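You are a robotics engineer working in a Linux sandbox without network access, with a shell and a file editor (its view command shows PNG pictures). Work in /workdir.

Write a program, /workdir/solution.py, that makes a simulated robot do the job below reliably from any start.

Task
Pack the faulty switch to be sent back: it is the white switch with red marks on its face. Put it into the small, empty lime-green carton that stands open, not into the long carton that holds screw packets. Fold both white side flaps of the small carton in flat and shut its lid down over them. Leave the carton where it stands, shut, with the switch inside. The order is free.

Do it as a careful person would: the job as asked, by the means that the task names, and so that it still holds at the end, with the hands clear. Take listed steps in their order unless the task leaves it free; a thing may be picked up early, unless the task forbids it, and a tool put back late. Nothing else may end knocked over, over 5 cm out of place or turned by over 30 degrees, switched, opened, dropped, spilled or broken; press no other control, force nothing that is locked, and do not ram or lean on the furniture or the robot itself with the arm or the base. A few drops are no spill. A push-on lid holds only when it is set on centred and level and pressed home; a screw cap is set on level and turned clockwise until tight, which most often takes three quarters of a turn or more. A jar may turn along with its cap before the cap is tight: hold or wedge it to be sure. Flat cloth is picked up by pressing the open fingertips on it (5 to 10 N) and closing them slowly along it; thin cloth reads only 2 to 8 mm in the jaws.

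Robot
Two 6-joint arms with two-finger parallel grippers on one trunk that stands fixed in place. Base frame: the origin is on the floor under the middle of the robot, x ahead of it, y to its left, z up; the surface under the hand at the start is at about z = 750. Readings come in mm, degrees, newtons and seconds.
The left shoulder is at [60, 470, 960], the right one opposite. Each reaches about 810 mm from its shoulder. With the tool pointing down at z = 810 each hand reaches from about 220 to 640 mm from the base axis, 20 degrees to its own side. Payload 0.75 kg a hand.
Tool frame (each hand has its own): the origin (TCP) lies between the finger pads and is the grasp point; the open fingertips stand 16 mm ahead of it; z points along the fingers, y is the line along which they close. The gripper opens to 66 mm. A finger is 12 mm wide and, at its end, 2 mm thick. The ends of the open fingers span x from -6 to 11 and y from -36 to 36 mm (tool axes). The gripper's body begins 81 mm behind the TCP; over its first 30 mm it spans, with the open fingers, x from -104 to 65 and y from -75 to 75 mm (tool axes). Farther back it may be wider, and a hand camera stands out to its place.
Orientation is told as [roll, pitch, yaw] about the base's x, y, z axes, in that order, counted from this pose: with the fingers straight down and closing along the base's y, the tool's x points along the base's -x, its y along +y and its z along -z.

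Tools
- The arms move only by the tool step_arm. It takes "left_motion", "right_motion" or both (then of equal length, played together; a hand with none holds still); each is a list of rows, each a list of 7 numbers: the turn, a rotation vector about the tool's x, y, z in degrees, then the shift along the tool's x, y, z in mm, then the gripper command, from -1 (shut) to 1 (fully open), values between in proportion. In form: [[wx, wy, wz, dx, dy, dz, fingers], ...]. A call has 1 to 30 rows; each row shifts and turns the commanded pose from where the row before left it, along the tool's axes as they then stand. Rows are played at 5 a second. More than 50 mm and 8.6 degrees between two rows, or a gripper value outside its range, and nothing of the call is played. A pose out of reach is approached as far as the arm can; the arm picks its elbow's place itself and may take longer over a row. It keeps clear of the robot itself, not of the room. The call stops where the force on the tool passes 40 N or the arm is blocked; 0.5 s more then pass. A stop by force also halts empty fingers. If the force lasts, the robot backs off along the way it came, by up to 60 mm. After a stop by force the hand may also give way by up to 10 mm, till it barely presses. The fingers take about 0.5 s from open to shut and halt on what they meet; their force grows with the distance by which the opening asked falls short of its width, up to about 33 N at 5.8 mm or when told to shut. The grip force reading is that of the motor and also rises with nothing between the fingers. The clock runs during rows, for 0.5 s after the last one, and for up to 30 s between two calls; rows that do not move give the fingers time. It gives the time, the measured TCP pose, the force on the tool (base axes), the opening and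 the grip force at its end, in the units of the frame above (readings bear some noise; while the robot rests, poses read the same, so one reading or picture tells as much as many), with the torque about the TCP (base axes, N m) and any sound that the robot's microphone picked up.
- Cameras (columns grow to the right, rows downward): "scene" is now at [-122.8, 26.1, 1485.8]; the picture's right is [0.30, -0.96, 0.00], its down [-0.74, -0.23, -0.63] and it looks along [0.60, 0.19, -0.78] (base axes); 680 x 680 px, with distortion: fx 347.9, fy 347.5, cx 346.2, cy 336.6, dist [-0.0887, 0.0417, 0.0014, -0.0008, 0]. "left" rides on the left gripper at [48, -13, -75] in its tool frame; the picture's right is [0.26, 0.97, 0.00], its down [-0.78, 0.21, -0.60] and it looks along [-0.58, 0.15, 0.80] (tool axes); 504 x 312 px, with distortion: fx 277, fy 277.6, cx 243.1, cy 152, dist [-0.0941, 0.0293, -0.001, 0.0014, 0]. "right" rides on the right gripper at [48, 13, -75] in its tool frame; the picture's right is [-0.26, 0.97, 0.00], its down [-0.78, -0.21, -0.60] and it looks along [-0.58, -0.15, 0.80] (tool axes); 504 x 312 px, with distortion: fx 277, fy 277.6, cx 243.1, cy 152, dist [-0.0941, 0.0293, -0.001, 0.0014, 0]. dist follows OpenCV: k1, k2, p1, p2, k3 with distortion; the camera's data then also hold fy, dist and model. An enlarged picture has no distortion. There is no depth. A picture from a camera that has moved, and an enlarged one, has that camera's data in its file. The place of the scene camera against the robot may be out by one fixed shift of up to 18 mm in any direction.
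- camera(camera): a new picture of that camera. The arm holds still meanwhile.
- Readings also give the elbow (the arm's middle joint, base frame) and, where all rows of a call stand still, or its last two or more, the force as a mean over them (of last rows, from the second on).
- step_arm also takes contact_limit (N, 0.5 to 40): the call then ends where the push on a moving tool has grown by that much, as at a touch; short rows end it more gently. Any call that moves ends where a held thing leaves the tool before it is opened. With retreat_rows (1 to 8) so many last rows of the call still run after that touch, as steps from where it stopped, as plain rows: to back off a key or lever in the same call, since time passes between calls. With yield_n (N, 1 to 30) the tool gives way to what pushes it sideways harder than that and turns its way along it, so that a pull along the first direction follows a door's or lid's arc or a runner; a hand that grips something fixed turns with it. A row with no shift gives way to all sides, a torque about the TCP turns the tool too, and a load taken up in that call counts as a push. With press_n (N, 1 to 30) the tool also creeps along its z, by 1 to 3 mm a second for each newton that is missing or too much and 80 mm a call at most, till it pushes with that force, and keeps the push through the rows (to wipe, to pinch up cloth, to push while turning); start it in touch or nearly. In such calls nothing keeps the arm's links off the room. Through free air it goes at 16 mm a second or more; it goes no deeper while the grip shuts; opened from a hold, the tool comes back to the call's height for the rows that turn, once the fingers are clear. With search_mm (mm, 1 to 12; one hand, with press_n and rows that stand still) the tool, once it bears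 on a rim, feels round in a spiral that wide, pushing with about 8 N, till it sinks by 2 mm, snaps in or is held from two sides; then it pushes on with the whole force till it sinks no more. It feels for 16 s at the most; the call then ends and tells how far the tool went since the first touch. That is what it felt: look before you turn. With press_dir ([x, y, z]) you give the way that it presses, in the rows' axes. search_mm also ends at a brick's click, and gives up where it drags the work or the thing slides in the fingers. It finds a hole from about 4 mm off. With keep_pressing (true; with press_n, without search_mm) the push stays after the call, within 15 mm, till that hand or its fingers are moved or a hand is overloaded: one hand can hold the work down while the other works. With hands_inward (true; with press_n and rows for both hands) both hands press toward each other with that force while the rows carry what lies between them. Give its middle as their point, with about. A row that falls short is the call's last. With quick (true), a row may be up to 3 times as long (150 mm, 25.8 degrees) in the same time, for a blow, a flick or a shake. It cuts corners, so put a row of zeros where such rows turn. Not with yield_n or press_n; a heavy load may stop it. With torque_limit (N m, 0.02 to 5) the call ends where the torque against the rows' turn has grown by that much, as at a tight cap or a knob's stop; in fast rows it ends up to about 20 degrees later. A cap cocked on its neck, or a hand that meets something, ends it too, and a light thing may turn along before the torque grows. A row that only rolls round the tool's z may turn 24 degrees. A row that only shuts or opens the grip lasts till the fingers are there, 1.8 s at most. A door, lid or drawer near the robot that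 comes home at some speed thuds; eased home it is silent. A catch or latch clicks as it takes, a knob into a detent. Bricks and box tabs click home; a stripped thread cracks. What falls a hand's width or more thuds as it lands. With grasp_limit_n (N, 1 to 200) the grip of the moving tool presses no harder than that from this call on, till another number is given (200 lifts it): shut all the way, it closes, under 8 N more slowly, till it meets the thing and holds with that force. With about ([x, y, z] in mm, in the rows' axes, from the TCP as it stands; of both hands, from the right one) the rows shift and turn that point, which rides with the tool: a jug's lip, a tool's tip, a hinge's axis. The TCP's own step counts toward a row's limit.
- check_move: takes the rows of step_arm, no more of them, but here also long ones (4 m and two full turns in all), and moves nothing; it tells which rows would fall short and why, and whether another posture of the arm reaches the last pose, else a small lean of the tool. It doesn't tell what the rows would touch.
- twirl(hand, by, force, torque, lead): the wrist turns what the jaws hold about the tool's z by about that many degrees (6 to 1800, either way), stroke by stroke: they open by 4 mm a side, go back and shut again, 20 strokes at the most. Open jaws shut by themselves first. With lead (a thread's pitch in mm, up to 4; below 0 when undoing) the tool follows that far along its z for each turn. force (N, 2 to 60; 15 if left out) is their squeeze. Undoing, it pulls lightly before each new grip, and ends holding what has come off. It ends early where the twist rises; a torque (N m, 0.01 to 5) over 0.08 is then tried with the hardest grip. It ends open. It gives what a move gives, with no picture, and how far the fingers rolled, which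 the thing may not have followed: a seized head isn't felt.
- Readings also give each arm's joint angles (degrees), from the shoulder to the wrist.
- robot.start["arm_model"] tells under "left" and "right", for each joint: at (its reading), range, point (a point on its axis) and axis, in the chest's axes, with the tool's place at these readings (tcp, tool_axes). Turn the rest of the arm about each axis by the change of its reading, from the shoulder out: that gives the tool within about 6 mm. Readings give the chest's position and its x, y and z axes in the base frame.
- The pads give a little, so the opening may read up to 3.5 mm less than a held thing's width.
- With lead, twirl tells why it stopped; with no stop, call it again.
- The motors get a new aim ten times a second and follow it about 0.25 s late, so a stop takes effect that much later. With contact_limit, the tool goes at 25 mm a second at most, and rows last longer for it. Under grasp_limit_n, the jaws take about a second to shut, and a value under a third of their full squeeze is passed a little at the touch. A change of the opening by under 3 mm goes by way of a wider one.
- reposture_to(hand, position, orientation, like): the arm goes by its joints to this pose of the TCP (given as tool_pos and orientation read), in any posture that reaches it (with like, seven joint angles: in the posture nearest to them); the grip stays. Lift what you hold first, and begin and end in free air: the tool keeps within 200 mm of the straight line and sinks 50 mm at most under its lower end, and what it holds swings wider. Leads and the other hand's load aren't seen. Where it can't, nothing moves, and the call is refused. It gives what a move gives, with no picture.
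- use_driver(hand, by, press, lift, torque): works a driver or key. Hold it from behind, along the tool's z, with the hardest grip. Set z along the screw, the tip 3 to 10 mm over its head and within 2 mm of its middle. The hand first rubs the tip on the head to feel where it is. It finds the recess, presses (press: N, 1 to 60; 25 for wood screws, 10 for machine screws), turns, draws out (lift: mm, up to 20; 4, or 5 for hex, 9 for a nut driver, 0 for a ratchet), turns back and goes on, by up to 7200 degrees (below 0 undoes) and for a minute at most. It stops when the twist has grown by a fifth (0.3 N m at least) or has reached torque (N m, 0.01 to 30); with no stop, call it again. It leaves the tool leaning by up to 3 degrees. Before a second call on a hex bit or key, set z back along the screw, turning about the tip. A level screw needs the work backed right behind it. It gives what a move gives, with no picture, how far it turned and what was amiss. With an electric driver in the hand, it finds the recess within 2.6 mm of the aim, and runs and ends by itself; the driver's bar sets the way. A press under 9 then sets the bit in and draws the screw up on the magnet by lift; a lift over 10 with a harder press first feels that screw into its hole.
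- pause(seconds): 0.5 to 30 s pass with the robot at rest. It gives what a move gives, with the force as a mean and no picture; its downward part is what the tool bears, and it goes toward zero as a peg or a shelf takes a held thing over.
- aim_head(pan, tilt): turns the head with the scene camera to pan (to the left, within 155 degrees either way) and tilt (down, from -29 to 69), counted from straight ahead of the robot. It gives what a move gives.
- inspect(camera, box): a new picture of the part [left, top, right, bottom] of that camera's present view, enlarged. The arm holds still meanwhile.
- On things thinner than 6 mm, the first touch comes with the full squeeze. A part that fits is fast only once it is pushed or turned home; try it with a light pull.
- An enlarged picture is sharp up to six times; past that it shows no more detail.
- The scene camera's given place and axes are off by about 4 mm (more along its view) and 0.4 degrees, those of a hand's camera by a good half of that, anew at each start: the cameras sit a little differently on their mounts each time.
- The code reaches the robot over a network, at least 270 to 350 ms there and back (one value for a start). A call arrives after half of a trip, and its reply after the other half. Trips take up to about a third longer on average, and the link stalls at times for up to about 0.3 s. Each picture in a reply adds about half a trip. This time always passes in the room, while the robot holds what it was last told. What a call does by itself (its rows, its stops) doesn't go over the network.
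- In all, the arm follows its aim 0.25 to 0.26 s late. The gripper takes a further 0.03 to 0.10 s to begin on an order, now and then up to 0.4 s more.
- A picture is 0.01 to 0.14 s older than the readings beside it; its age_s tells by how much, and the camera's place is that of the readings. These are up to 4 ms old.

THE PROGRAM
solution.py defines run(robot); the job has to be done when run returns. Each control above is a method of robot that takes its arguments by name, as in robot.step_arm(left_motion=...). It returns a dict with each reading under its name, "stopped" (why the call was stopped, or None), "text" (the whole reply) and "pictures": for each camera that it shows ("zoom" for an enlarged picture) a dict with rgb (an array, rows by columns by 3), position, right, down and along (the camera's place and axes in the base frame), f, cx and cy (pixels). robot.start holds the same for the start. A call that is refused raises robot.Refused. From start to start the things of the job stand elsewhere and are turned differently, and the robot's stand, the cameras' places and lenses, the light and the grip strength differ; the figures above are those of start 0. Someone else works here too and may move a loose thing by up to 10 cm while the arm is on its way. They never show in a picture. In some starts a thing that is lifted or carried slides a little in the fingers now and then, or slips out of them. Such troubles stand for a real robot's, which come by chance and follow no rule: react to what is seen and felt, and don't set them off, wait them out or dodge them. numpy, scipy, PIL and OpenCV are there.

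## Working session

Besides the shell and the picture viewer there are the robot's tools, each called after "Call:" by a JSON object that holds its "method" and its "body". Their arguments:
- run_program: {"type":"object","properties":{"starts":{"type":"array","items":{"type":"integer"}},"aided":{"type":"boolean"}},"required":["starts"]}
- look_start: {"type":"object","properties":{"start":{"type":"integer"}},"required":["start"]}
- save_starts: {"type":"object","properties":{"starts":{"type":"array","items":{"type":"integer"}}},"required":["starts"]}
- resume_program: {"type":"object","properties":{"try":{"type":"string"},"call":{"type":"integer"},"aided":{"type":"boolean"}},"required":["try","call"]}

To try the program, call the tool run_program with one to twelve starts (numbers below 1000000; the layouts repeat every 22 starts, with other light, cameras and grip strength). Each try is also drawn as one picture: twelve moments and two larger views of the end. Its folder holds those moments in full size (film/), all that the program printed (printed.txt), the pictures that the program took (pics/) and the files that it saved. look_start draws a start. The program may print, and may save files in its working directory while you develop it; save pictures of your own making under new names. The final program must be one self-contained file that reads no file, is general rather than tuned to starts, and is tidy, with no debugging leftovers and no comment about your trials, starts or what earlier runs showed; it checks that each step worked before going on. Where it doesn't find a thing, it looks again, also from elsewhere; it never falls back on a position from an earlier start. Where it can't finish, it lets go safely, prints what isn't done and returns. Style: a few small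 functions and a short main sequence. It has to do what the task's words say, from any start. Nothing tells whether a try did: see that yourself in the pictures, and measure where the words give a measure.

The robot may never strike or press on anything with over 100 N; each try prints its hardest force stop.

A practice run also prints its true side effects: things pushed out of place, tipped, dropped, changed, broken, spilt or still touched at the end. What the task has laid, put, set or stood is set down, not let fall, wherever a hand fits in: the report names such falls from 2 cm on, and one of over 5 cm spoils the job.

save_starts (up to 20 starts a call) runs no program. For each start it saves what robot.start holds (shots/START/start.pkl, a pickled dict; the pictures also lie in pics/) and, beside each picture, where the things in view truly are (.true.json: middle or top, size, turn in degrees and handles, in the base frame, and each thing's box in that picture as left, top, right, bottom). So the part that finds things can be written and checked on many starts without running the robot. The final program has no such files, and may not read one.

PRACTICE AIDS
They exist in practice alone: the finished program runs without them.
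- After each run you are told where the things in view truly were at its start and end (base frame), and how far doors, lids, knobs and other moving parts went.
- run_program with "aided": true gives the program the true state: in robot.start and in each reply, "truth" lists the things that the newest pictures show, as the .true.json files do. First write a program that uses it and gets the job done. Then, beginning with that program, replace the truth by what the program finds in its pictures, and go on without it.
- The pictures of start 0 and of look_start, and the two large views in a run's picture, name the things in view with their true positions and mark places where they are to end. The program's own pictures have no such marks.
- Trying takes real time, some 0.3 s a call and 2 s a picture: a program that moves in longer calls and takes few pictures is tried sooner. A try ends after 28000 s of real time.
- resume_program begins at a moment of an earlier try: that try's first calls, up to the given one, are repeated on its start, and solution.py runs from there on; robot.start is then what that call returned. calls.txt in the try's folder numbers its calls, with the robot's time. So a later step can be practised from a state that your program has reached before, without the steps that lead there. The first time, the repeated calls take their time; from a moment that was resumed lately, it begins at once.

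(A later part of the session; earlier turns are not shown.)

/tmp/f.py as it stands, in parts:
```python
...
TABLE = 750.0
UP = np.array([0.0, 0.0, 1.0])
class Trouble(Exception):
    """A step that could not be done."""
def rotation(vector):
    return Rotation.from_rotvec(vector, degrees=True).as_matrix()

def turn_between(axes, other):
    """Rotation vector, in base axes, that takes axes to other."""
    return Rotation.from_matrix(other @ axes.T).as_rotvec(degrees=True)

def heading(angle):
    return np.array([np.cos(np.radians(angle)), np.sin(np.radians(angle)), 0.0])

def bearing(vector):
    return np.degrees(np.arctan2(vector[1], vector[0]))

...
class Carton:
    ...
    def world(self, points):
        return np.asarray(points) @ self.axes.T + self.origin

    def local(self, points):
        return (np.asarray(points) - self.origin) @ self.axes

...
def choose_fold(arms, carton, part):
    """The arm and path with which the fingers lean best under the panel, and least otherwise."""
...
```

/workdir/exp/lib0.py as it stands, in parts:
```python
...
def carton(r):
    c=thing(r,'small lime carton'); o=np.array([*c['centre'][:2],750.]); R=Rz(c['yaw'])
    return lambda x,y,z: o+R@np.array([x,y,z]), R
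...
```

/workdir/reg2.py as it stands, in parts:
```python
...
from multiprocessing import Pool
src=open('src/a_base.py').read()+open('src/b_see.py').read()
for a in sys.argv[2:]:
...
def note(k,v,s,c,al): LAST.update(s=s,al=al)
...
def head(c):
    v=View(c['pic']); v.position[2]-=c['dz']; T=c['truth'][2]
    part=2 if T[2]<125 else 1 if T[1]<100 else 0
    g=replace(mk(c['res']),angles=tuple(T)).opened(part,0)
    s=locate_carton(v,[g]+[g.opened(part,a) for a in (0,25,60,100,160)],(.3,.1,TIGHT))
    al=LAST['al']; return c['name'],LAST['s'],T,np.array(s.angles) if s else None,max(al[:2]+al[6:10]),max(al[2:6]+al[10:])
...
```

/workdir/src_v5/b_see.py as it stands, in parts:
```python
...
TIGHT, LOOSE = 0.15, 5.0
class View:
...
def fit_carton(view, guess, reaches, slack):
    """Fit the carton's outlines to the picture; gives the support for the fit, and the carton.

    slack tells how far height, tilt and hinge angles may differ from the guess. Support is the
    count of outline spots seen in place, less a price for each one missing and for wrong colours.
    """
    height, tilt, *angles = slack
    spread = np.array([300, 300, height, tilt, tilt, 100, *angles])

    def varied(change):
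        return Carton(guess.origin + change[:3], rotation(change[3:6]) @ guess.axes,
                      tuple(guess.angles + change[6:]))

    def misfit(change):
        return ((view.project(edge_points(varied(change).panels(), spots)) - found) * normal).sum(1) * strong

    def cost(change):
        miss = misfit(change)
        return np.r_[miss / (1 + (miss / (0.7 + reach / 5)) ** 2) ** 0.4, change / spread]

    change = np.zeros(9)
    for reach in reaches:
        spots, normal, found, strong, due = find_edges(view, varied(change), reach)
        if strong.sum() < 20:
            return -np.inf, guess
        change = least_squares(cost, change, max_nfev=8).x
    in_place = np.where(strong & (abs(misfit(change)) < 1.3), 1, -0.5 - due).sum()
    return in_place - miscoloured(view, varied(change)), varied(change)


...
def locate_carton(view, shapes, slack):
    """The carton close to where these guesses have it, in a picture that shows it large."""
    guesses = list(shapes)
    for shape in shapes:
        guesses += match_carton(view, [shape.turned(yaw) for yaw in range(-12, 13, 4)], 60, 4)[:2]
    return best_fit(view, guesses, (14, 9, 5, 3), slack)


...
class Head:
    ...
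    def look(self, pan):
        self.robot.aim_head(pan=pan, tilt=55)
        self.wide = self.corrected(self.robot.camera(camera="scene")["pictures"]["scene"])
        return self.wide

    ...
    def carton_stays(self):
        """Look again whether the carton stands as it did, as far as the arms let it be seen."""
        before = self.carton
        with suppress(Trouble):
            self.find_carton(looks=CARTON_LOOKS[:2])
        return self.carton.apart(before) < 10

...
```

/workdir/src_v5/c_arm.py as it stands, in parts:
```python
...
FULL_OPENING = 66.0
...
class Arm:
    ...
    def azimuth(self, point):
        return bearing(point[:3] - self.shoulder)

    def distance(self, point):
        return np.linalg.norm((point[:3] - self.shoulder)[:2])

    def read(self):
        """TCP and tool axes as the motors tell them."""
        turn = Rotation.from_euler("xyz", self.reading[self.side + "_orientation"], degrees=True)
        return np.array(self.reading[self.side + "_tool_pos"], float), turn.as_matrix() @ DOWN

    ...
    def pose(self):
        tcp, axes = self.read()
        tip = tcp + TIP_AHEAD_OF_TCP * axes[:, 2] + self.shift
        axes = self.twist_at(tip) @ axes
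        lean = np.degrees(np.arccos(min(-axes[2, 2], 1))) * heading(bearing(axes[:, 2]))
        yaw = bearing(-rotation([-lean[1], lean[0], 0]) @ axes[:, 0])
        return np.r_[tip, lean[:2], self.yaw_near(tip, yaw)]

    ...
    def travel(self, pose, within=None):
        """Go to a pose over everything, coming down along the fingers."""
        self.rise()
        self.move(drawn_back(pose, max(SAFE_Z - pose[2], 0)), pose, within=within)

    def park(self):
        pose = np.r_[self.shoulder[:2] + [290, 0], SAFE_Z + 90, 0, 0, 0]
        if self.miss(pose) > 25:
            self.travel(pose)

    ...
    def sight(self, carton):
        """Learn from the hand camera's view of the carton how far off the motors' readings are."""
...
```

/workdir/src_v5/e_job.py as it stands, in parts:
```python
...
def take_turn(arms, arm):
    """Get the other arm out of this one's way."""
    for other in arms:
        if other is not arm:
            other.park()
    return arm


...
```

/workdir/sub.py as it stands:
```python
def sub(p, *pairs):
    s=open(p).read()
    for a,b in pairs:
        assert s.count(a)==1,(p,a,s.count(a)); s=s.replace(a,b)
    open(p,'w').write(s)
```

```bash
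cd /workdir && cat src/c_arm.py src/d_plan.py
```

```text
# ---------------------------------------------------------------- moving

DOWN = np.diag([-1.0, 1.0, -1.0])
TIP_AHEAD_OF_TCP, TIP_AHEAD_OF_WRIST = 16.0, 216.0
FULL_OPENING = 66.0
WRIST_REACH, LINK_LENGTH, FOREARM_RADIUS = 592.0, 303.0, 38.0
SAFE_Z = TABLE + 220
JOINT_LAG = np.array([[-0.3, 0.2], [-1.8, 0.7], [0, 0], [-0.8, 0.4], [-0.2, 0.2], [-0.2, 0.3], [-0.3, 0.3]])


def hand_axes(pose):
    return rotation([pose[4], -pose[3], 0]) @ rotation(pose[5] * UP) @ DOWN


def moved(pose, shift):
    return pose + np.r_[shift, 0, 0, 0]


def drawn_back(pose, rise):
    """The pose after backing off along the fingers until their tips are that much higher."""
    fingers = hand_axes(pose)[:, 2]
    return moved(pose, fingers * rise / fingers[2])


class Arm:
    """One arm, commanded in the frame of the pictures and with its joints' friction made up for."""

    def __init__(self, robot, side):
        self.robot, self.side = robot, side
        self.model = robot.start["arm_model"][side]
        self.chest = np.array(robot.start["chest position"])
        self.shoulder = self.chest + self.model["point"][1]
        self.reading = robot.start
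        self.order = self.read()
        self.opening = self.gap
        self.lag = JOINT_LAG.copy()
        self.grasp, self.misses = None, 0
        self.shift, self.twist, self.sighted = np.zeros(3), np.eye(3), False

    @property
    def gap(self):
        return self.reading[self.side + "_finger_gap"]

    @property
    def upthrust(self):
        return self.reading[self.side + "_ft_force"][2]

    @property
    def joints(self):
        return np.array(self.reading[self.side + "_joint angles"])

    @property
    def holds(self):
        return self.opening == 0 and 10 < self.gap < 33

    def azimuth(self, point):
        return bearing(point[:3] - self.shoulder)

    def distance(self, point):
        return np.linalg.norm((point[:3] - self.shoulder)[:2])

    def read(self):
        """TCP and tool axes as the motors tell them."""
        turn = Rotation.from_euler("xyz", self.reading[self.side + "_orientation"], degrees=True)
        return np.array(self.reading[self.side + "_tool_pos"], float), turn.as_matrix() @ DOWN

    def twist_at(self, point):
        swing = rotation(self.azimuth(point) * UP)
        return swing @ self.twist @ swing.T

    def as_read(self, pose):
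        """What the motors tell when the hand truly has this pose."""
        axes = self.twist_at(pose).T @ hand_axes(pose)
        return pose[:3] - self.shift - TIP_AHEAD_OF_TCP * axes[:, 2], axes

    def pose(self):
        tcp, axes = self.read()
        tip = tcp + TIP_AHEAD_OF_TCP * axes[:, 2] + self.shift
        axes = self.twist_at(tip) @ axes
        lean = np.degrees(np.arccos(min(-axes[2, 2], 1))) * heading(bearing(axes[:, 2]))
        yaw = bearing(-rotation([-lean[1], lean[0], 0]) @ axes[:, 0])
        return np.r_[tip, lean[:2], self.yaw_near(tip, yaw)]

    def yaw_near(self, point, yaw):
        return self.azimuth(point) + wrap(yaw - self.azimuth(point))

    def wrist(self, pose):
        tcp, axes = self.as_read(pose)
        return tcp - (TIP_AHEAD_OF_WRIST - TIP_AHEAD_OF_TCP) * axes[:, 2]

    def reaches(self, pose):
        return 190 < np.linalg.norm(self.wrist(pose) - self.shoulder) < WRIST_REACH

    def forearm(self, pose):
        """Points along the forearm, whose elbow stands up, for a pose in reach."""
        span = self.wrist(pose) - self.shoulder
        upward = UP - span * span[2] / (span @ span)
        elbow = span / 2 + upward * np.sqrt((LINK_LENGTH ** 2 - span @ span / 4) / (upward @ upward))
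        return self.shoulder + self.shift + np.linspace(span, elbow, 8)

    def stretched(self, pose, offset=(0, 0, 0)):
        """The pose shifted along the tool's axes, leaning as much more out or in as the arm needs."""
        def leant(lean):
            turned = pose + np.r_[0, 0, 0, lean * heading(self.azimuth(pose))[:2], 0]
            return moved(turned, hand_axes(turned) @ offset)

        return next(filter(self.reaches, map(leant, sorted(range(-30, 60), key=abs))), leant(0))

    def hovering(self, pose, back):
        """The pose drawn back, and a little aside so that the hand camera sees where the tips will be."""
        return self.stretched(pose, (0.25 * (back - 15), 0, -back))

    def jacobian(self, joints):
        """Shift and turn of the tool for a degree of each joint."""
        turn, origin, lines = np.eye(3), self.chest, []
        for axis, point, change in zip(self.model["axis"], self.model["point"], joints - self.model["at"]):
            lines.append((turn @ axis, turn @ point + origin))
            turn = turn @ rotation(np.multiply(axis, change))
            origin = lines[-1][1] - turn @ point
        tcp = turn @ self.model["tcp"] + origin
        return np.array([np.r_[np.radians(np.cross(axis, tcp - point)), axis] for axis, point in lines]).T

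    def joint_change(self, joints, start, end):
        return np.linalg.pinv(self.jacobian(joints)) @ np.r_[end[0] - start[0], turn_between(start[1], end[1])]

    def send(self, rows):
        try:
            self.reading = self.robot.step_arm(**{self.side + "_motion": rows})
        except self.robot.Refused as refusal:
            raise Trouble(f"a move of the {self.side} arm was refused: {refusal}") from refusal
        if self.reading["stopped"]:
            note("play", self, None)
            self.order = self.read()
            raise Trouble(f"the {self.side} arm was {self.reading['stopped']}")

    def led(self, joints, aim, lead):
        """The aim with each joint that much farther on."""
        extra = self.jacobian(joints) @ lead
        return aim[0] + extra[:3], rotation(extra[3:]) @ aim[1]

    def play(self, poses, touching=False):
        """Go through these poses, each joint led by what it lags in the way that it goes."""
        joints, last = self.joints, self.read()
        lead, rows = self.joint_change(joints, last, self.order), []
        for pose in poses:
            aim = self.as_read(self.stretched(pose))
            change = np.clip(self.joint_change(joints, last, aim), -15, 15)
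            joints, last = joints + change, aim
            lead = np.clip(lead + 6 * change, *self.lag.T)
            rows += self.rows_to(*self.led(joints, aim, lead))
        for first in range(0, len(rows), 30):
            self.send(rows[first:first + 30])
            note("play", self, poses[-1])
        held_back = self.miss(poses[-1]) > (40 if touching else 20)
        if held_back or "out of reach" in self.reading["text"]:
            note("short", self.reading["text"][-400:])
            self.order = self.led(self.joints, self.read(), lead)
        elif not touching:
            behind = self.joint_change(self.joints, self.read(), self.order)
            self.lag += 0.6 * (self.lag == lead[:, None]) * (behind - lead)[:, None]
            self.lag = np.sort(np.clip(self.lag, JOINT_LAG - 1, JOINT_LAG + 1))
        if held_back:
            raise Trouble(f"the {self.side} arm was held back")

    def rows_to(self, tcp, axes):
        start, facing = self.order
        turn = facing.T @ turn_between(facing, axes)
        count = int(max(np.linalg.norm(tcp - start) / 48, np.linalg.norm(turn) / 8.4)) + 1
        self.order = tcp, axes
        fingers = np.clip(2 * self.opening / FULL_OPENING - 1, -1, 1)
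        return [np.r_[turn / count, (facing @ rotation(turn * i / count)).T @ (tcp - start) / count, fingers].tolist()
                for i in range(count)]

    def miss(self, pose):
        return np.linalg.norm(self.pose()[:3] - pose[:3])

    def move(self, *waypoints, step=30.0, rows=24, within=None, touching=False):
        """Go through the waypoints, a call every so many rows, and settle within that many mm."""
        path = [self.pose()]
        for pose in waypoints:
            change = pose - path[-1]
            count = int(max(np.linalg.norm(change[:3]) / step, np.linalg.norm(change[3:]) / 7)) + 1
            path += list(np.linspace(path[-1], pose, count + 1)[1:])
        for first in range(1, len(path), rows):
            self.play(path[first:first + rows], touching)
        for _ in range(3):
            if within and self.miss(path[-1]) > within:
                self.play([path[-1]] * 2)

    def press(self, pose):
        """Step down to the pose and beyond till the hand bears on something, then ease off; tells if it did."""
        firm = max(self.upthrust, 8) + 12
        for height in np.arange(7.5, -18, -2.5):
            before = self.pose()[2]
            self.play([moved(pose, height * UP)], touching=True)
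            stalled = height < -4 and self.pose()[2] > max(pose[2] + height + 4.5, before - 1)
            if stalled or self.upthrust > firm:
                self.play([moved(self.pose(), 2 * UP)], touching=True)
                return True
        return False

    def rise(self):
        """Back off along the fingers to a height from which the hand clears everything."""
        pose = self.pose()
        if pose[2] < SAFE_Z - 20:
            self.move(drawn_back(pose, SAFE_Z - pose[2]), step=20)

    def travel(self, pose, within=None):
        """Go to a pose over everything, coming down along the fingers."""
        self.rise()
        self.move(drawn_back(pose, max(SAFE_Z - pose[2], 0)), pose, within=within)

    def park(self):
        pose = np.r_[self.shoulder[:2] + [290, 0], SAFE_Z + 90, 0, 0, 0]
        if self.miss(pose) > 25:
            self.travel(pose)

    def grip(self, opening):
        self.opening = opening
        self.send(self.rows_to(*self.order) * 4)
        note("grip", self, None)

    def look(self):
        """The hand camera's view, with what the fingers cover marked as hidden."""
        view = View(self.robot.camera(camera=self.side)["pictures"][self.side])
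        pose = self.pose()
        twist = self.twist_at(pose)
        view.position = pose[:3] + twist @ (view.position + self.shift - pose[:3])
        view.axes = twist @ view.axes
        outline = [(x, self.gap / 2 + y, z) for xs, ys, z in (((-5, 11), (-2, 4), 2), ((-29, 29), (0, 28), -62))
                   for x, y in product(xs, ys)]
        for side in (-1, 1):
            pixels = view.project(pose[:3] + np.multiply(outline, [1, side, 1]) @ hand_axes(pose).T)
            cv2.fillConvexPoly(view.hidden, cv2.convexHull(pixels.astype(np.int32)), 1)
        return view

    def sight(self, carton):
        """Learn from the hand camera's view of the carton how far off the motors' readings are."""
        self.opening = FULL_OPENING
        for back, height, aside in ((150, 260, 0), (190, 300, 12), (190, 300, -12)):
            out = np.clip(self.distance(carton.origin) - back, 200, 510) * heading(self.azimuth(carton.origin) + aside)
            tip = np.r_[self.shoulder[:2] + out[:2], TABLE + height]
            self.travel(np.r_[tip, 0, 0, bearing(carton.origin - tip)])
            guesses = [replace(carton, origin=carton.origin + shift) for shift in product((-12, 12), repeat=3)]
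            seen = locate_carton(self.look(), [carton] + guesses, (15, 2, TIGHT))
            if seen:
                break
        else:
            raise Trouble(f"the {self.side} hand's camera does not see the carton")
        tip = self.pose()[:3]
        shift, turn = carton.world(seen.local(tip)) - tip, turn_between(seen.axes, carton.axes)
        note("sight", self.side, self.shift, shift, turn)
        gain, limit = (0.5, 18) if self.sighted else (1, 50)
        self.sighted = max(np.linalg.norm(shift), 3.5 * np.linalg.norm(turn)) < limit
        if not self.sighted:
            raise Trouble("the carton has been moved")
        self.shift = self.shift + gain * shift
        self.twist = rotation(gain * turn @ rotation(self.azimuth(tip) * UP)) @ self.twist


# ---------------------------------------------------------------- choosing poses

GRASP_OPENING, RELEASE_OPENING = 46.0, 38.0
RELAY_COST = 50.0
FLANK, TAPER = 11.0, 0.18


@dataclass(frozen=True)
class Route:
    """The poses in which an arm takes the switch and lets it go."""
    cost: float = np.inf
    arm: Arm = None
    grasp: np.ndarray = None
    release: np.ndarray = None


@cache
def swept_boxes(opening):
    """Corners of boxes round the way that hand and switch come down, in tool axes from the tips."""
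    half = opening / 2
    parts = [(-11, 11, half + 11, 0), (-20, 17, half + 19, -26), (-28, 28, half + 27, -46),
             (-25, 25, 76, -91), (20, 66, 26, -86), (-113, -20, 24, -114), (-37, 37, 33, -114)]
    parts += [(rear + 20, front + 20, width, end - 55) for rear, front, width, end in parts] + [(-36, 36, 14, 5)]
    boxes = np.array([[(rear, -width, -500), (front, width, end)] for rear, front, width, end in parts])
    return boxes[:, 0], boxes[:, 1]


def clearance(arm, pose, opening, surface):
    """How near hand and forearm come to the carton's surface on their way down to this pose."""
    points = ((surface - pose[:3]) @ hand_axes(pose))[:, None]
    hand = np.linalg.norm(points - np.clip(points, *swept_boxes(opening)), axis=2).min()
    forearm = np.linalg.norm(surface[:, None] - arm.forearm(pose), axis=2).min() - FOREARM_RADIUS
    return min(hand, forearm)


def workable(arm, options, opening, carton):
    """Those (cost, pose) options that are in reach and keep off the carton, the close ones at a price."""
    surface, kept = carton.surface(), []
    for cost, pose in options:
        roll = abs(pose[5] - arm.azimuth(pose))
        if roll < 155 and arm.reaches(pose) and (room := clearance(arm, pose, opening, surface)) > 8:
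            kept.append((cost + 0.04 * roll + 2 * max(0, 26 - room), pose))
    return kept


def grasps(arm, switch, carton):
    """Ways to put the fingers either side of the switch: leaning along or across it, or off its middle."""
    options = []
    for flip, along, across, offset in product((0, 180), range(-35, 36, 5), range(-12, 13, 4), (-12, 0, 12)):
        yaw = arm.yaw_near(switch.foot, switch.yaw + flip)
        lean = along * heading(yaw) + across * heading(yaw + 90)
        pose = np.r_[switch.foot + offset * heading(yaw) + (SWITCH_HEIGHT - 3) * UP, lean[:2], yaw]
        cost = 0.6 * abs(along) + 2 * abs(across) + abs(offset) + 30 * arm.misses
        options.append((cost, drawn_back(pose, 7 - SWITCH_HEIGHT)))
    return workable(arm, options, GRASP_OPENING, carton)


def releases(arm, places, carton):
    """Ways to bring the fingertips down on these (cost, foot, yaw) places."""
    options = []
    for cost, foot, yaw in places:
        leans = [size * heading(arm.azimuth(foot) + way) for size in (10, 20, 30) for way in range(0, 360, 45)]
        options += [(cost + 0.2 * np.linalg.norm(lean), np.r_[foot + 3 * UP, lean[:2], arm.yaw_near(foot, yaw + flip)])
                    for lean in leans + [np.zeros(3)] for flip in (0, 180)]
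    return workable(arm, options, RELEASE_OPENING, carton)


def lean_in_hand(pose):
    return pose[3:5] @ heading(pose[5])[:2], pose[3:5] @ heading(pose[5] + 90)[:2]


def cheapest(arm, taking, leaving):
    """The best pair of grasp and release; the switch should come down nearly level."""
    best = Route()
    if leaving:
        along, across = np.array([lean_in_hand(pose) for _, pose in leaving]).T
        costs = np.array([cost for cost, _ in leaving]) + np.where(abs(across) < 21, 0.6 * abs(across), np.inf)
        for cost, grasp in taking:
            pitch = abs(along - lean_in_hand(grasp)[0])
            totals = cost + costs + np.where(pitch < 25, 0.8 * pitch, np.inf)
            i = totals.argmin()
            if totals[i] < best.cost:
                best = Route(totals[i], arm, grasp, moved(leaving[i][1], (0.4 * pitch[i] + 0.2 * abs(across[i])) * UP))
    return best


def places_in(carton):
    return [(0.05 * abs(x), carton.world([x, y, 2]), bearing(carton.axes[:, 0]) + yaw)
            for x, y, yaw in product(range(-50, 51, 25), (-20, 0, 15), range(0, 180, 18))]


def bare_spots(arms, view, carton):
    """Bare spots of the table that both arms reach, no nearer to its edge than the carton is."""
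    spots, surface = [], carton.surface()
    nearest_x = carton.panels()[0, :, 0].min() + 35
    for x, y in product(np.arange(nearest_x, 460, 25), range(-175, 176, 25)):
        foot = np.array([x, y, TABLE])
        patch = view.mapped(view.rgb, level_grid(foot - 45, foot + 45, TABLE)).reshape(-1, 3)
        far = max(arm.distance(foot) for arm in arms)
        room = np.linalg.norm((surface - foot)[:, :2], axis=1).min()
        if far < 650 and room > 60 and np.ptp(patch, axis=0).max() < 60:
            spots.append((max(0, far - 560) + max(0, 130 - room), foot))
    return [foot for _, foot in sorted(spots, key=lambda spot: spot[0])[:8]]


def choose_route(arms, switch, carton, view):
    """The best way into the carton: with one hand, or else by a spot where the other takes over."""
    taking = {arm: grasps(arm, switch, carton) for arm in arms}
    leaving = {arm: releases(arm, places_in(carton), carton) for arm in arms}
    routes = [cheapest(arm, taking[arm], leaving[arm]) for arm in arms]
    for first, second in (arms, arms[::-1]):
        if min(route.cost for route in routes) > RELAY_COST and taking[first] and leaving[second]:
            places = []
            for foot, yaw in product(bare_spots(arms, view, carton), range(0, 180, 30)):
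                onward = cheapest(second, grasps(second, Switch(foot, yaw), carton), leaving[second])
                places += [(RELAY_COST + onward.cost, foot, yaw)] if onward.arm else []
            routes.append(cheapest(first, taking[first], releases(first, places, carton)))
    note("routes", *[(round(r.cost, 1), r.arm.side, r.grasp.round(), r.release.round()) for r in routes if r.arm])
    return min(routes, key=lambda route: route.cost)


def fold_path(arm, carton, part, slant):
    """Poses of the shut fingers, slanting that much along the hinge, that sweep a panel flat.

    They slide so that friction keeps the light carton in place: their flank up the panel's edge
    while it leans out, then their tips down its face.
    """
    hinge = HINGES[part]
    outward = carton.axes @ hinge.side
    yaw = arm.yaw_near(carton.origin, bearing(outward))
    flat_side_leads = abs(yaw - arm.azimuth(carton.origin)) < 125
    yaw = yaw if flat_side_leads else arm.yaw_near(carton.origin, yaw + 180)
    lean = (slant * np.cross(UP, outward) - (12 if flat_side_leads else 20) * outward)[:2]
    middle, start = np.array([0, 0 if part == LID else 5, 0]), max(carton.angles[part], 112)

    def depth_at(angle):
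        return 16 + hinge.length * np.interp(angle, (60, 96, (96 + start) / 2, start), (0.12, 0, 0.07, 0.2))

    def flank_on_edge(angle, depth, gap=0):
        point = hinge.point(angle, hinge.length) + (FLANK + TAPER * depth + gap) * hinge.side
        return arm.stretched(np.r_[carton.world(middle + point), lean, yaw], (0, 0, depth))

    def tips_on_face(angle):
        point = hinge.point(angle, hinge.length - depth_at(angle), angle / 9)
        return arm.stretched(np.r_[carton.world(middle + point), lean * angle / 90, yaw])

    return ([flank_on_edge(start, depth_at(start) + 0.1 * hinge.length, 12)]
            + [flank_on_edge(angle, depth_at(angle)) for angle in np.linspace(start, 96, 5)]
            + [tips_on_face(angle) for angle in range(80, -1, -10)])


def choose_fold(arms, carton, part):
    """The arm and path with which the fingers lean best under the panel, and least otherwise."""
    outward, ways = carton.axes @ HINGES[part].side, []
    for arm, slant in product(arms, range(-20, 21, 10) if part == LID else [0]):
        path = fold_path(arm, carton, part, slant)
        if all(map(arm.reaches, path)):
            cost = max(path[1][3:5] @ outward[:2], -12) + 0.2 * abs(slant) + np.linalg.norm(path[-1][3:5])
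            ways.append((cost + 0.02 * arm.distance(carton.origin), arm, path))
    if not ways:
        raise Trouble(f"{HINGES[part].name} is out of reach")
    return min(ways, key=lambda way: way[0])[1:]
```

```bash
cd /workdir && cat src/e_job.py src/z_debug.py build.sh final.sh lg.sh
```

```text
# ---------------------------------------------------------------- the job

def survey(head, arm, point):
    """Look down at a point of the table from high up with the hand camera."""
    arm.opening = FULL_OPENING
    outward = heading(arm.azimuth(point))
    tip = np.r_[point[:2], SAFE_Z] - max(70, arm.distance(point) - 560) * outward
    arm.travel(np.r_[tip, 0, 0, bearing(outward)])
    return head.spot_switch(arm.look(), point, 220)


def take_turn(arms, arm):
    """Get the other arm out of this one's way."""
    for other in arms:
        if other is not arm:
            other.park()
    return arm


def nearest(arms, *points):
    return take_turn(arms, min(arms, key=lambda arm: max(arm.distance(point) for point in points)))


def find_switch(head, arms):
    """Look with the scene camera; with the hand cameras too after a miss, and where the carton hides the table."""
    switch, middle = head.find_switch(), head.carton.origin
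    if switch and any(arm.misses for arm in arms):
        switch = survey(head, nearest(arms, switch.foot), switch.foot) or switch
    for point in [middle + 190 * heading(angle) for angle in (-45, 0, -90, 45, 90)] + [middle]:
        switch = switch or survey(head, nearest(arms, point), point)
    if not switch:
        raise Trouble("the switch with the red marks was not found")
    return switch


def line_up(head, arm, switch, grasp):
    """Hover closer and closer over the switch; gives the grasp as the hand camera corrects it."""
    arm.travel(arm.hovering(grasp, 85), within=4)
    for look in range(4):
        seen = head.spot_switch(arm.look(), switch.foot, 90, sized=True)
        change = seen and np.r_[seen.foot - switch.foot, 0, 0, wrap(seen.yaw - switch.yaw, 180)]
        if not seen or np.linalg.norm(change) > 30:
            raise Trouble("the switch is no longer where it was")
        switch, grasp = seen, grasp + change
        if look and np.linalg.norm(change) < 4:
            break
        arm.move(arm.hovering(grasp, 45), step=20, within=3)
    return grasp


def pick_up(head, arm, switch, grasp):
    """Grip the switch as low as the table allows."""
    arm.misses += 1
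    arm.opening = GRASP_OPENING
    arm.grasp = line_up(head, arm, switch, grasp)
    arm.move(drawn_back(arm.grasp, 15), step=10, within=3)
    arm.press(arm.grasp)
    with suppress(Trouble):
        arm.grip(0)
    if not arm.holds:
        arm.grip(GRASP_OPENING)
        raise Trouble("the fingers missed the switch")
    arm.misses = 0
    head.before_lifting = head.before_lifting or head.wide


def set_down(arm, pose):
    """Lower the held switch until it stands and let go."""
    arm.travel(drawn_back(pose, 90), within=3)
    if not arm.holds:
        raise Trouble("the switch has slipped out of the fingers")
    arm.move(drawn_back(pose, 15), step=12, within=5)
    if not arm.press(pose):
        raise Trouble("the switch met nothing to stand on")
    arm.grip(RELEASE_OPENING)
    arm.move(drawn_back(pose, 15), arm.hovering(pose, 95), step=12)
    arm.grip(FULL_OPENING)


def carry(head, arm, release):
    """Take the held switch to its place, minding that the carton stays, and see where it then lies."""
    for _ in range(3):
        try:
            arm.travel(drawn_back(release, SAFE_Z - release[2]))
            if head.carton_stays():
                set_down(arm, release)
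                return head.spot_switch(arm.look(), release, 110)
        except Trouble:
            if not arm.holds:
                raise
        release = cheapest(arm, [(0, arm.grasp)], releases(arm, places_in(head.carton), head.carton)).release
        if release is None:
            break
    raise Trouble("the switch could not be carried to the carton")


def calibrate(head, arm):
    """Bring the arm's readings into line with the scene camera, by the carton that both see."""
    arm.sight(head.carton)
    arm.park()
    if not head.carton_stays():
        arm.sighted = False
        raise Trouble("the carton has been moved")


def pack_switch(head, arms):
    if any(arm.holds for arm in arms):
        raise Trouble("the switch could not be put back on the table")
    head.find_carton()
    for arm in arms:
        if not arm.sighted:
            calibrate(head, arm)
    switch = None
    for _ in range(4):
        switch = switch or find_switch(head, arms)
        if head.carton.contains(switch.foot):
            return
        route = choose_route(arms, switch, head.carton, head.wide)
        if route.arm:
            arm = take_turn(arms, route.arm)
            pick_up(head, arm, switch, route.grasp)
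            switch = carry(head, arm, route.release)
            arm.park()
            head.find_carton()
        else:
            flap_in_the_way = int(head.carton.local(switch.foot)[0] > 0)
            fold(head, arms, flap_in_the_way)
    raise Trouble("the switch is still not in the carton")


def fold(head, arms, part):
    """Sweep a flap or the lid flat with the fingertips, and see that it stays so."""
    carton, hinge = head.find_carton(part), HINGES[part]
    if carton.is_flat(part):
        return
    arm = take_turn(arms, choose_fold(arms, carton, part)[0])
    arm.sight(carton)
    *path, flat = choose_fold([arm], carton, part)[1]
    arm.opening = 0
    arm.travel(drawn_back(path[0], 65), within=3)
    if not head.carton_stays():
        raise Trouble("the carton has been moved")
    arm.move(path[0], step=12)
    arm.move(*path[1:], step=8, rows=5)
    arm.move(moved(flat, 10 * UP), step=6, touching=True)
    if not arm.press(flat):
        raise Trouble(f"the fingers missed {hinge.name}")
    head.carton = carton.opened(part, 0)
    arm.park()
    if not head.find_carton(part).is_flat(part):
        raise Trouble(f"{hinge.name} does not lie flat")


def clear_hands(arms):
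    """Put the switch back if a hand still holds it, and park both hands."""
    for arm, _ in product(arms, range(2)):
        with suppress(Trouble):
            if arm.holds:
                set_down(arm, arm.grasp)
            arm.park()


def persist(step, tries, head, arms, *details):
    """Do a step, beginning it afresh when it goes wrong; tells whether it got done."""
    for _ in range(tries):
        try:
            step(head, arms, *details)
            return True
        except Trouble as trouble:
            print(f"Setback: {trouble}")
            note("trouble", trouble)
        finally:
            clear_hands(arms)
    return False


def run(robot):
    arms = [Arm(robot, side) for side in ("right", "left")]
    clear_hands(arms)
    head = Head(robot)
    if not persist(pack_switch, 6, head, arms):
        print("Not done: the switch is not in the carton, and the carton is not shut.")
        return
    for part, hinge in enumerate(HINGES):
        if not persist(fold, 3, head, arms, part):
            print(f"Not done: {hinge.name} is not folded flat, and the carton is not shut.")
            return
    print("Done: the switch is in the carton, with the flaps folded in and the lid shut.")


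np.set_printoptions(precision=1, suppress=True, linewidth=250)
_LOG = open("log.txt", "w")
_N = [0]


def _truth(r):
    if "truth" not in r:
        return ""
    g = {x["name"]: x for x in r["truth"]}
    c, s = g.get("small lime carton", {}), g.get("red-crossed returned switch", {})
    return (f'T {c.get("centre")} {c.get("yaw")} {c.get("tilt")} '
            f'{[g.get("small lime carton " + n, {}).get("now") for n in ("left flap", "right flap", "lid")]}'
            f' sw {s.get("centre")} {s.get("yaw")} {s.get("tilt")}').replace(".0", "").replace(",", "")


def note(kind, *a):
    import inspect
    if kind in ("play", "grip"):
        arm, pose = a
        r = arm.reading
        names = [f.function for f in inspect.stack()[2:7] if f.function not in ("move", "run", "_run", "<module>", "main")]
        out = [arm.side[0], r["time"], "<".join(names[:2]), arm.pose().round().astype(int), "err", (arm.pose() - pose)[:3] if pose is not None else "",
               "Fz", r[arm.side + "_ft_force"][2], "gap", arm.gap, r["stopped"] or "", r.get("heard", ""), _truth(r)]
    elif kind == "fit":
        view, support, seen, all_ = a
        out = [support, np.round(all_), None]
        if seen is not None:
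            im = np.ascontiguousarray(view.rgb.astype(np.uint8))
            im[view.hidden > 0, 2] = 90
            for q in view.project(seen.panels()):
                cv2.polylines(im, [np.round(q).astype(np.int32)], True, (255, 0, 0), 1)
            _N[0] += 1
            cv2.imwrite(f"fit{_N[0]:02d}.png", im[..., ::-1])
            out = [_N[0], support, seen.origin, round(bearing(seen.axes[:, 0]), 1), np.array(seen.angles), np.round(all_)]
    elif kind == "spot":
        out = [a[0].foot, round(a[0].yaw, 1)] if a[0] else [None]
    else:
        out = a
    print(kind, *out, file=_LOG, flush=True)
#!/bin/bash
cd /workdir; cat src/[a-e]_*.py src/z_debug.py $@ > solution.py; python3 -m py_compile solution.py
#!/bin/bash
# the tidy single file, without notes
cd /workdir; cat src/[a-e]_*.py | grep -v '^ *note(' | cat -s > /tmp/f.py
python3 - <<'PY'
import re
s=''.join(open(f'/workdir/src/{n}.py').read().strip('\n')+'\n\n\n' for n in ('a_base','b_see','c_arm','d_plan','e_job'))
s=re.sub(r'(?m)^ *note\(.*\n','',s).rstrip('\n')+'\n'
assert 'note(' not in s
open('/workdir/solution.py','w').write(s)
PY
python3 -m py_compile solution.py; wc -l solution.py; awk 'length>120{print FILENAME": "FNR": "length}' solution.py
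#!/bin/bash
# short view of logs
for d in "$@"; do echo "== $d"; grep -v "^play\|^grip" $d/log.txt | sed 's/\[[-0-9. inf]*\]$//' | cut -c1-170; grep "stopped" $d/log.txt | cut -c1-260; grep "^play" $d/log.txt | tail -1 | cut -c1-200; done
```

```bash
cd /workdir && python3 - <<'EOF'
from sub import sub
sub('src/b_see.py',
 ('''    in_place = np.where(strong & (abs(misfit(change)) < 1.3), 1, -0.5 - due).sum()
''','''    in_place = np.clip(np.where(strong, 2 - abs(misfit(change)), -2), -0.5 - due, 1).sum()
'''))
s=open('src/c_arm.py').read()
i=s.index('    def sight(self, carton):')
s=s[:i]+'''    def sight(self, carton):
        """Learn from the hand camera's views of the carton how far off the motors' readings are."""
        self.opening, self.shift, self.twist = FULL_OPENING, np.zeros(3), np.eye(3)
        guesses = [replace(carton, origin=carton.origin + shift) for shift in product((-12, 12), repeat=3)]
        errors = []
        for aside in (-10, 0, 10):
            out = np.clip(self.distance(carton.origin) - 150, 200, 510) * heading(self.azimuth(carton.origin) + aside)
            tip = np.r_[self.shoulder[:2] + out[:2], TABLE + 260]
            self.travel(np.r_[tip, 0, 0, bearing(carton.origin - tip)])
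            seen = locate_carton(self.look(), [carton] + guesses, (15, 2, TIGHT))
            if seen:
                tip = self.pose()[:3]
                turn = turn_between(seen.axes, carton.axes) @ rotation(self.azimuth(tip) * UP)
                errors.append([carton.world(seen.local(tip)) - tip, turn])
                note("sight", self.side, *errors[-1])
        if not errors:
            raise Trouble(f"the {self.side} hand's camera does not see the carton")
        self.shift, turn = np.median(errors, axis=0)
        self.twist = rotation(turn)
'''
open('src/c_arm.py','w').write(s)
sub('src/e_job.py',
 ('''    arm.sight(head.carton)
    arm.park()
    if not head.carton_stays():
        arm.sighted = False
        raise Trouble("the carton has been moved")
''','''    arm.sight(head.carton)
    arm.park()
    arm.sighted = head.carton_stays()
    if not arm.sighted:
        raise Trouble("the carton has been moved")
'''),
 ('''    arm = take_turn(arms, choose_fold(arms, carton, part)[0])
    arm.sight(carton)
    *path, flat = choose_fold([arm], carton, part)[1]
    arm.opening = 0
''','''    arm, (*path, flat) = choose_fold(arms, carton, part)
    take_turn(arms, arm)
    arm.opening = 0
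'''))
EOF
cat reg2.py; ./build.sh
```

```text
import pickle,sys,time,re,collections,os
os.environ['OMP_NUM_THREADS']=os.environ['OPENBLAS_NUM_THREADS']='1'
from multiprocessing import Pool
src=open('src/a_base.py').read()+open('src/b_see.py').read()
for a in sys.argv[2:]:
    k,v=a.split('=>'); assert k in src,k; src=src.replace(k,v)
exec(src); cv2.setNumThreads(1)
np.set_printoptions(precision=0,suppress=True,linewidth=200)
LAST={}
def note(k,v,s,c,al): LAST.update(s=s,al=al)
mode=sys.argv[1]
mk=lambda r:Carton(np.r_[r[0][:2],750],rotation(r[1]*UP),tuple(0 if a<20 else 130.4 for a in r[2]))
TILT=float(os.environ.get('TILT',2))
def hand(c):
    v=View(c['pic']); g=mk(c['head']); v.hidden=c['hidden']
    s=locate_carton(v,[g]+[replace(g,origin=g.origin+d) for d in product((-12,12),repeat=3)],(15,TILT,TIGHT))
    tip=v.position+v.axes@[0,-10,100]; mid=g.origin+130*UP
    return c['name'],LAST['s'],np.r_[g.world(s.local(tip))-tip,g.world(s.local(mid))-mid,turn_between(s.axes,g.axes)] if s else None
def head(c):
    v=View(c['pic']); v.position[2]-=c['dz']; T=c['truth'][2]
    part=2 if T[2]<125 else 1 if T[1]<100 else 0
    g=replace(mk(c['res']),angles=tuple(T)).opened(part,0)
    s=locate_carton(v,[g]+[g.opened(part,a) for a in (0,25,60,100,160)],(.3,.1,TIGHT))
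    al=LAST['al']; return c['name'],LAST['s'],T,np.array(s.angles) if s else None,max(al[:2]+al[6:10]),max(al[2:6]+al[10:])
C=[c for c in pickle.load(open('/tmp/cases.pkl','rb')) if re.search(os.environ.get('PAT',''),c['name'])]
with Pool() as P:
  if mode=='hand':
    R=P.map(hand,[c for c in C if c['hand'] and all(a<20 or a>120 for a in c['head'][2]) and c['head'][2][2]>100]); G=collections.defaultdict(list)
    for n,s,d in R:
        if d is None: print('none',n,s)
        else: G[n.split()[0],n.split('_')[-1]].append((n,s,d))
    dev=[]
    for k,L in G.items():
        if len(L)<3: continue
        m=np.median([d for _,_,d in L],0)
        for n,s,d in L:
            dev.append(d-m)
            if np.linalg.norm((d-m)[:3])>9: print(n,s,d-m)
    dev=np.array(dev); print(len(dev),'rms',np.sqrt((dev**2).mean(0)).round(1).tolist())
  else:
    R=P.map(head,[c for c in C if not c['hand'] and c['truth'] and len(c['truth'][2])==3 and min(c['truth'][2])<100])
    for r in R:
        if r[3] is None or abs(r[3]-r[2]).max()>3 or r[4]-r[5]<15: print(*r)
    print(len(R), 'right lowest',np.sort([r[4] for r in R])[:8],'wrong shut highest',np.sort([r[5] for r in R if r[2][2]<20])[-6:],'shut margins',np.sort([r[4]-r[5] for r in R if r[2][2]<20])[:6])
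```

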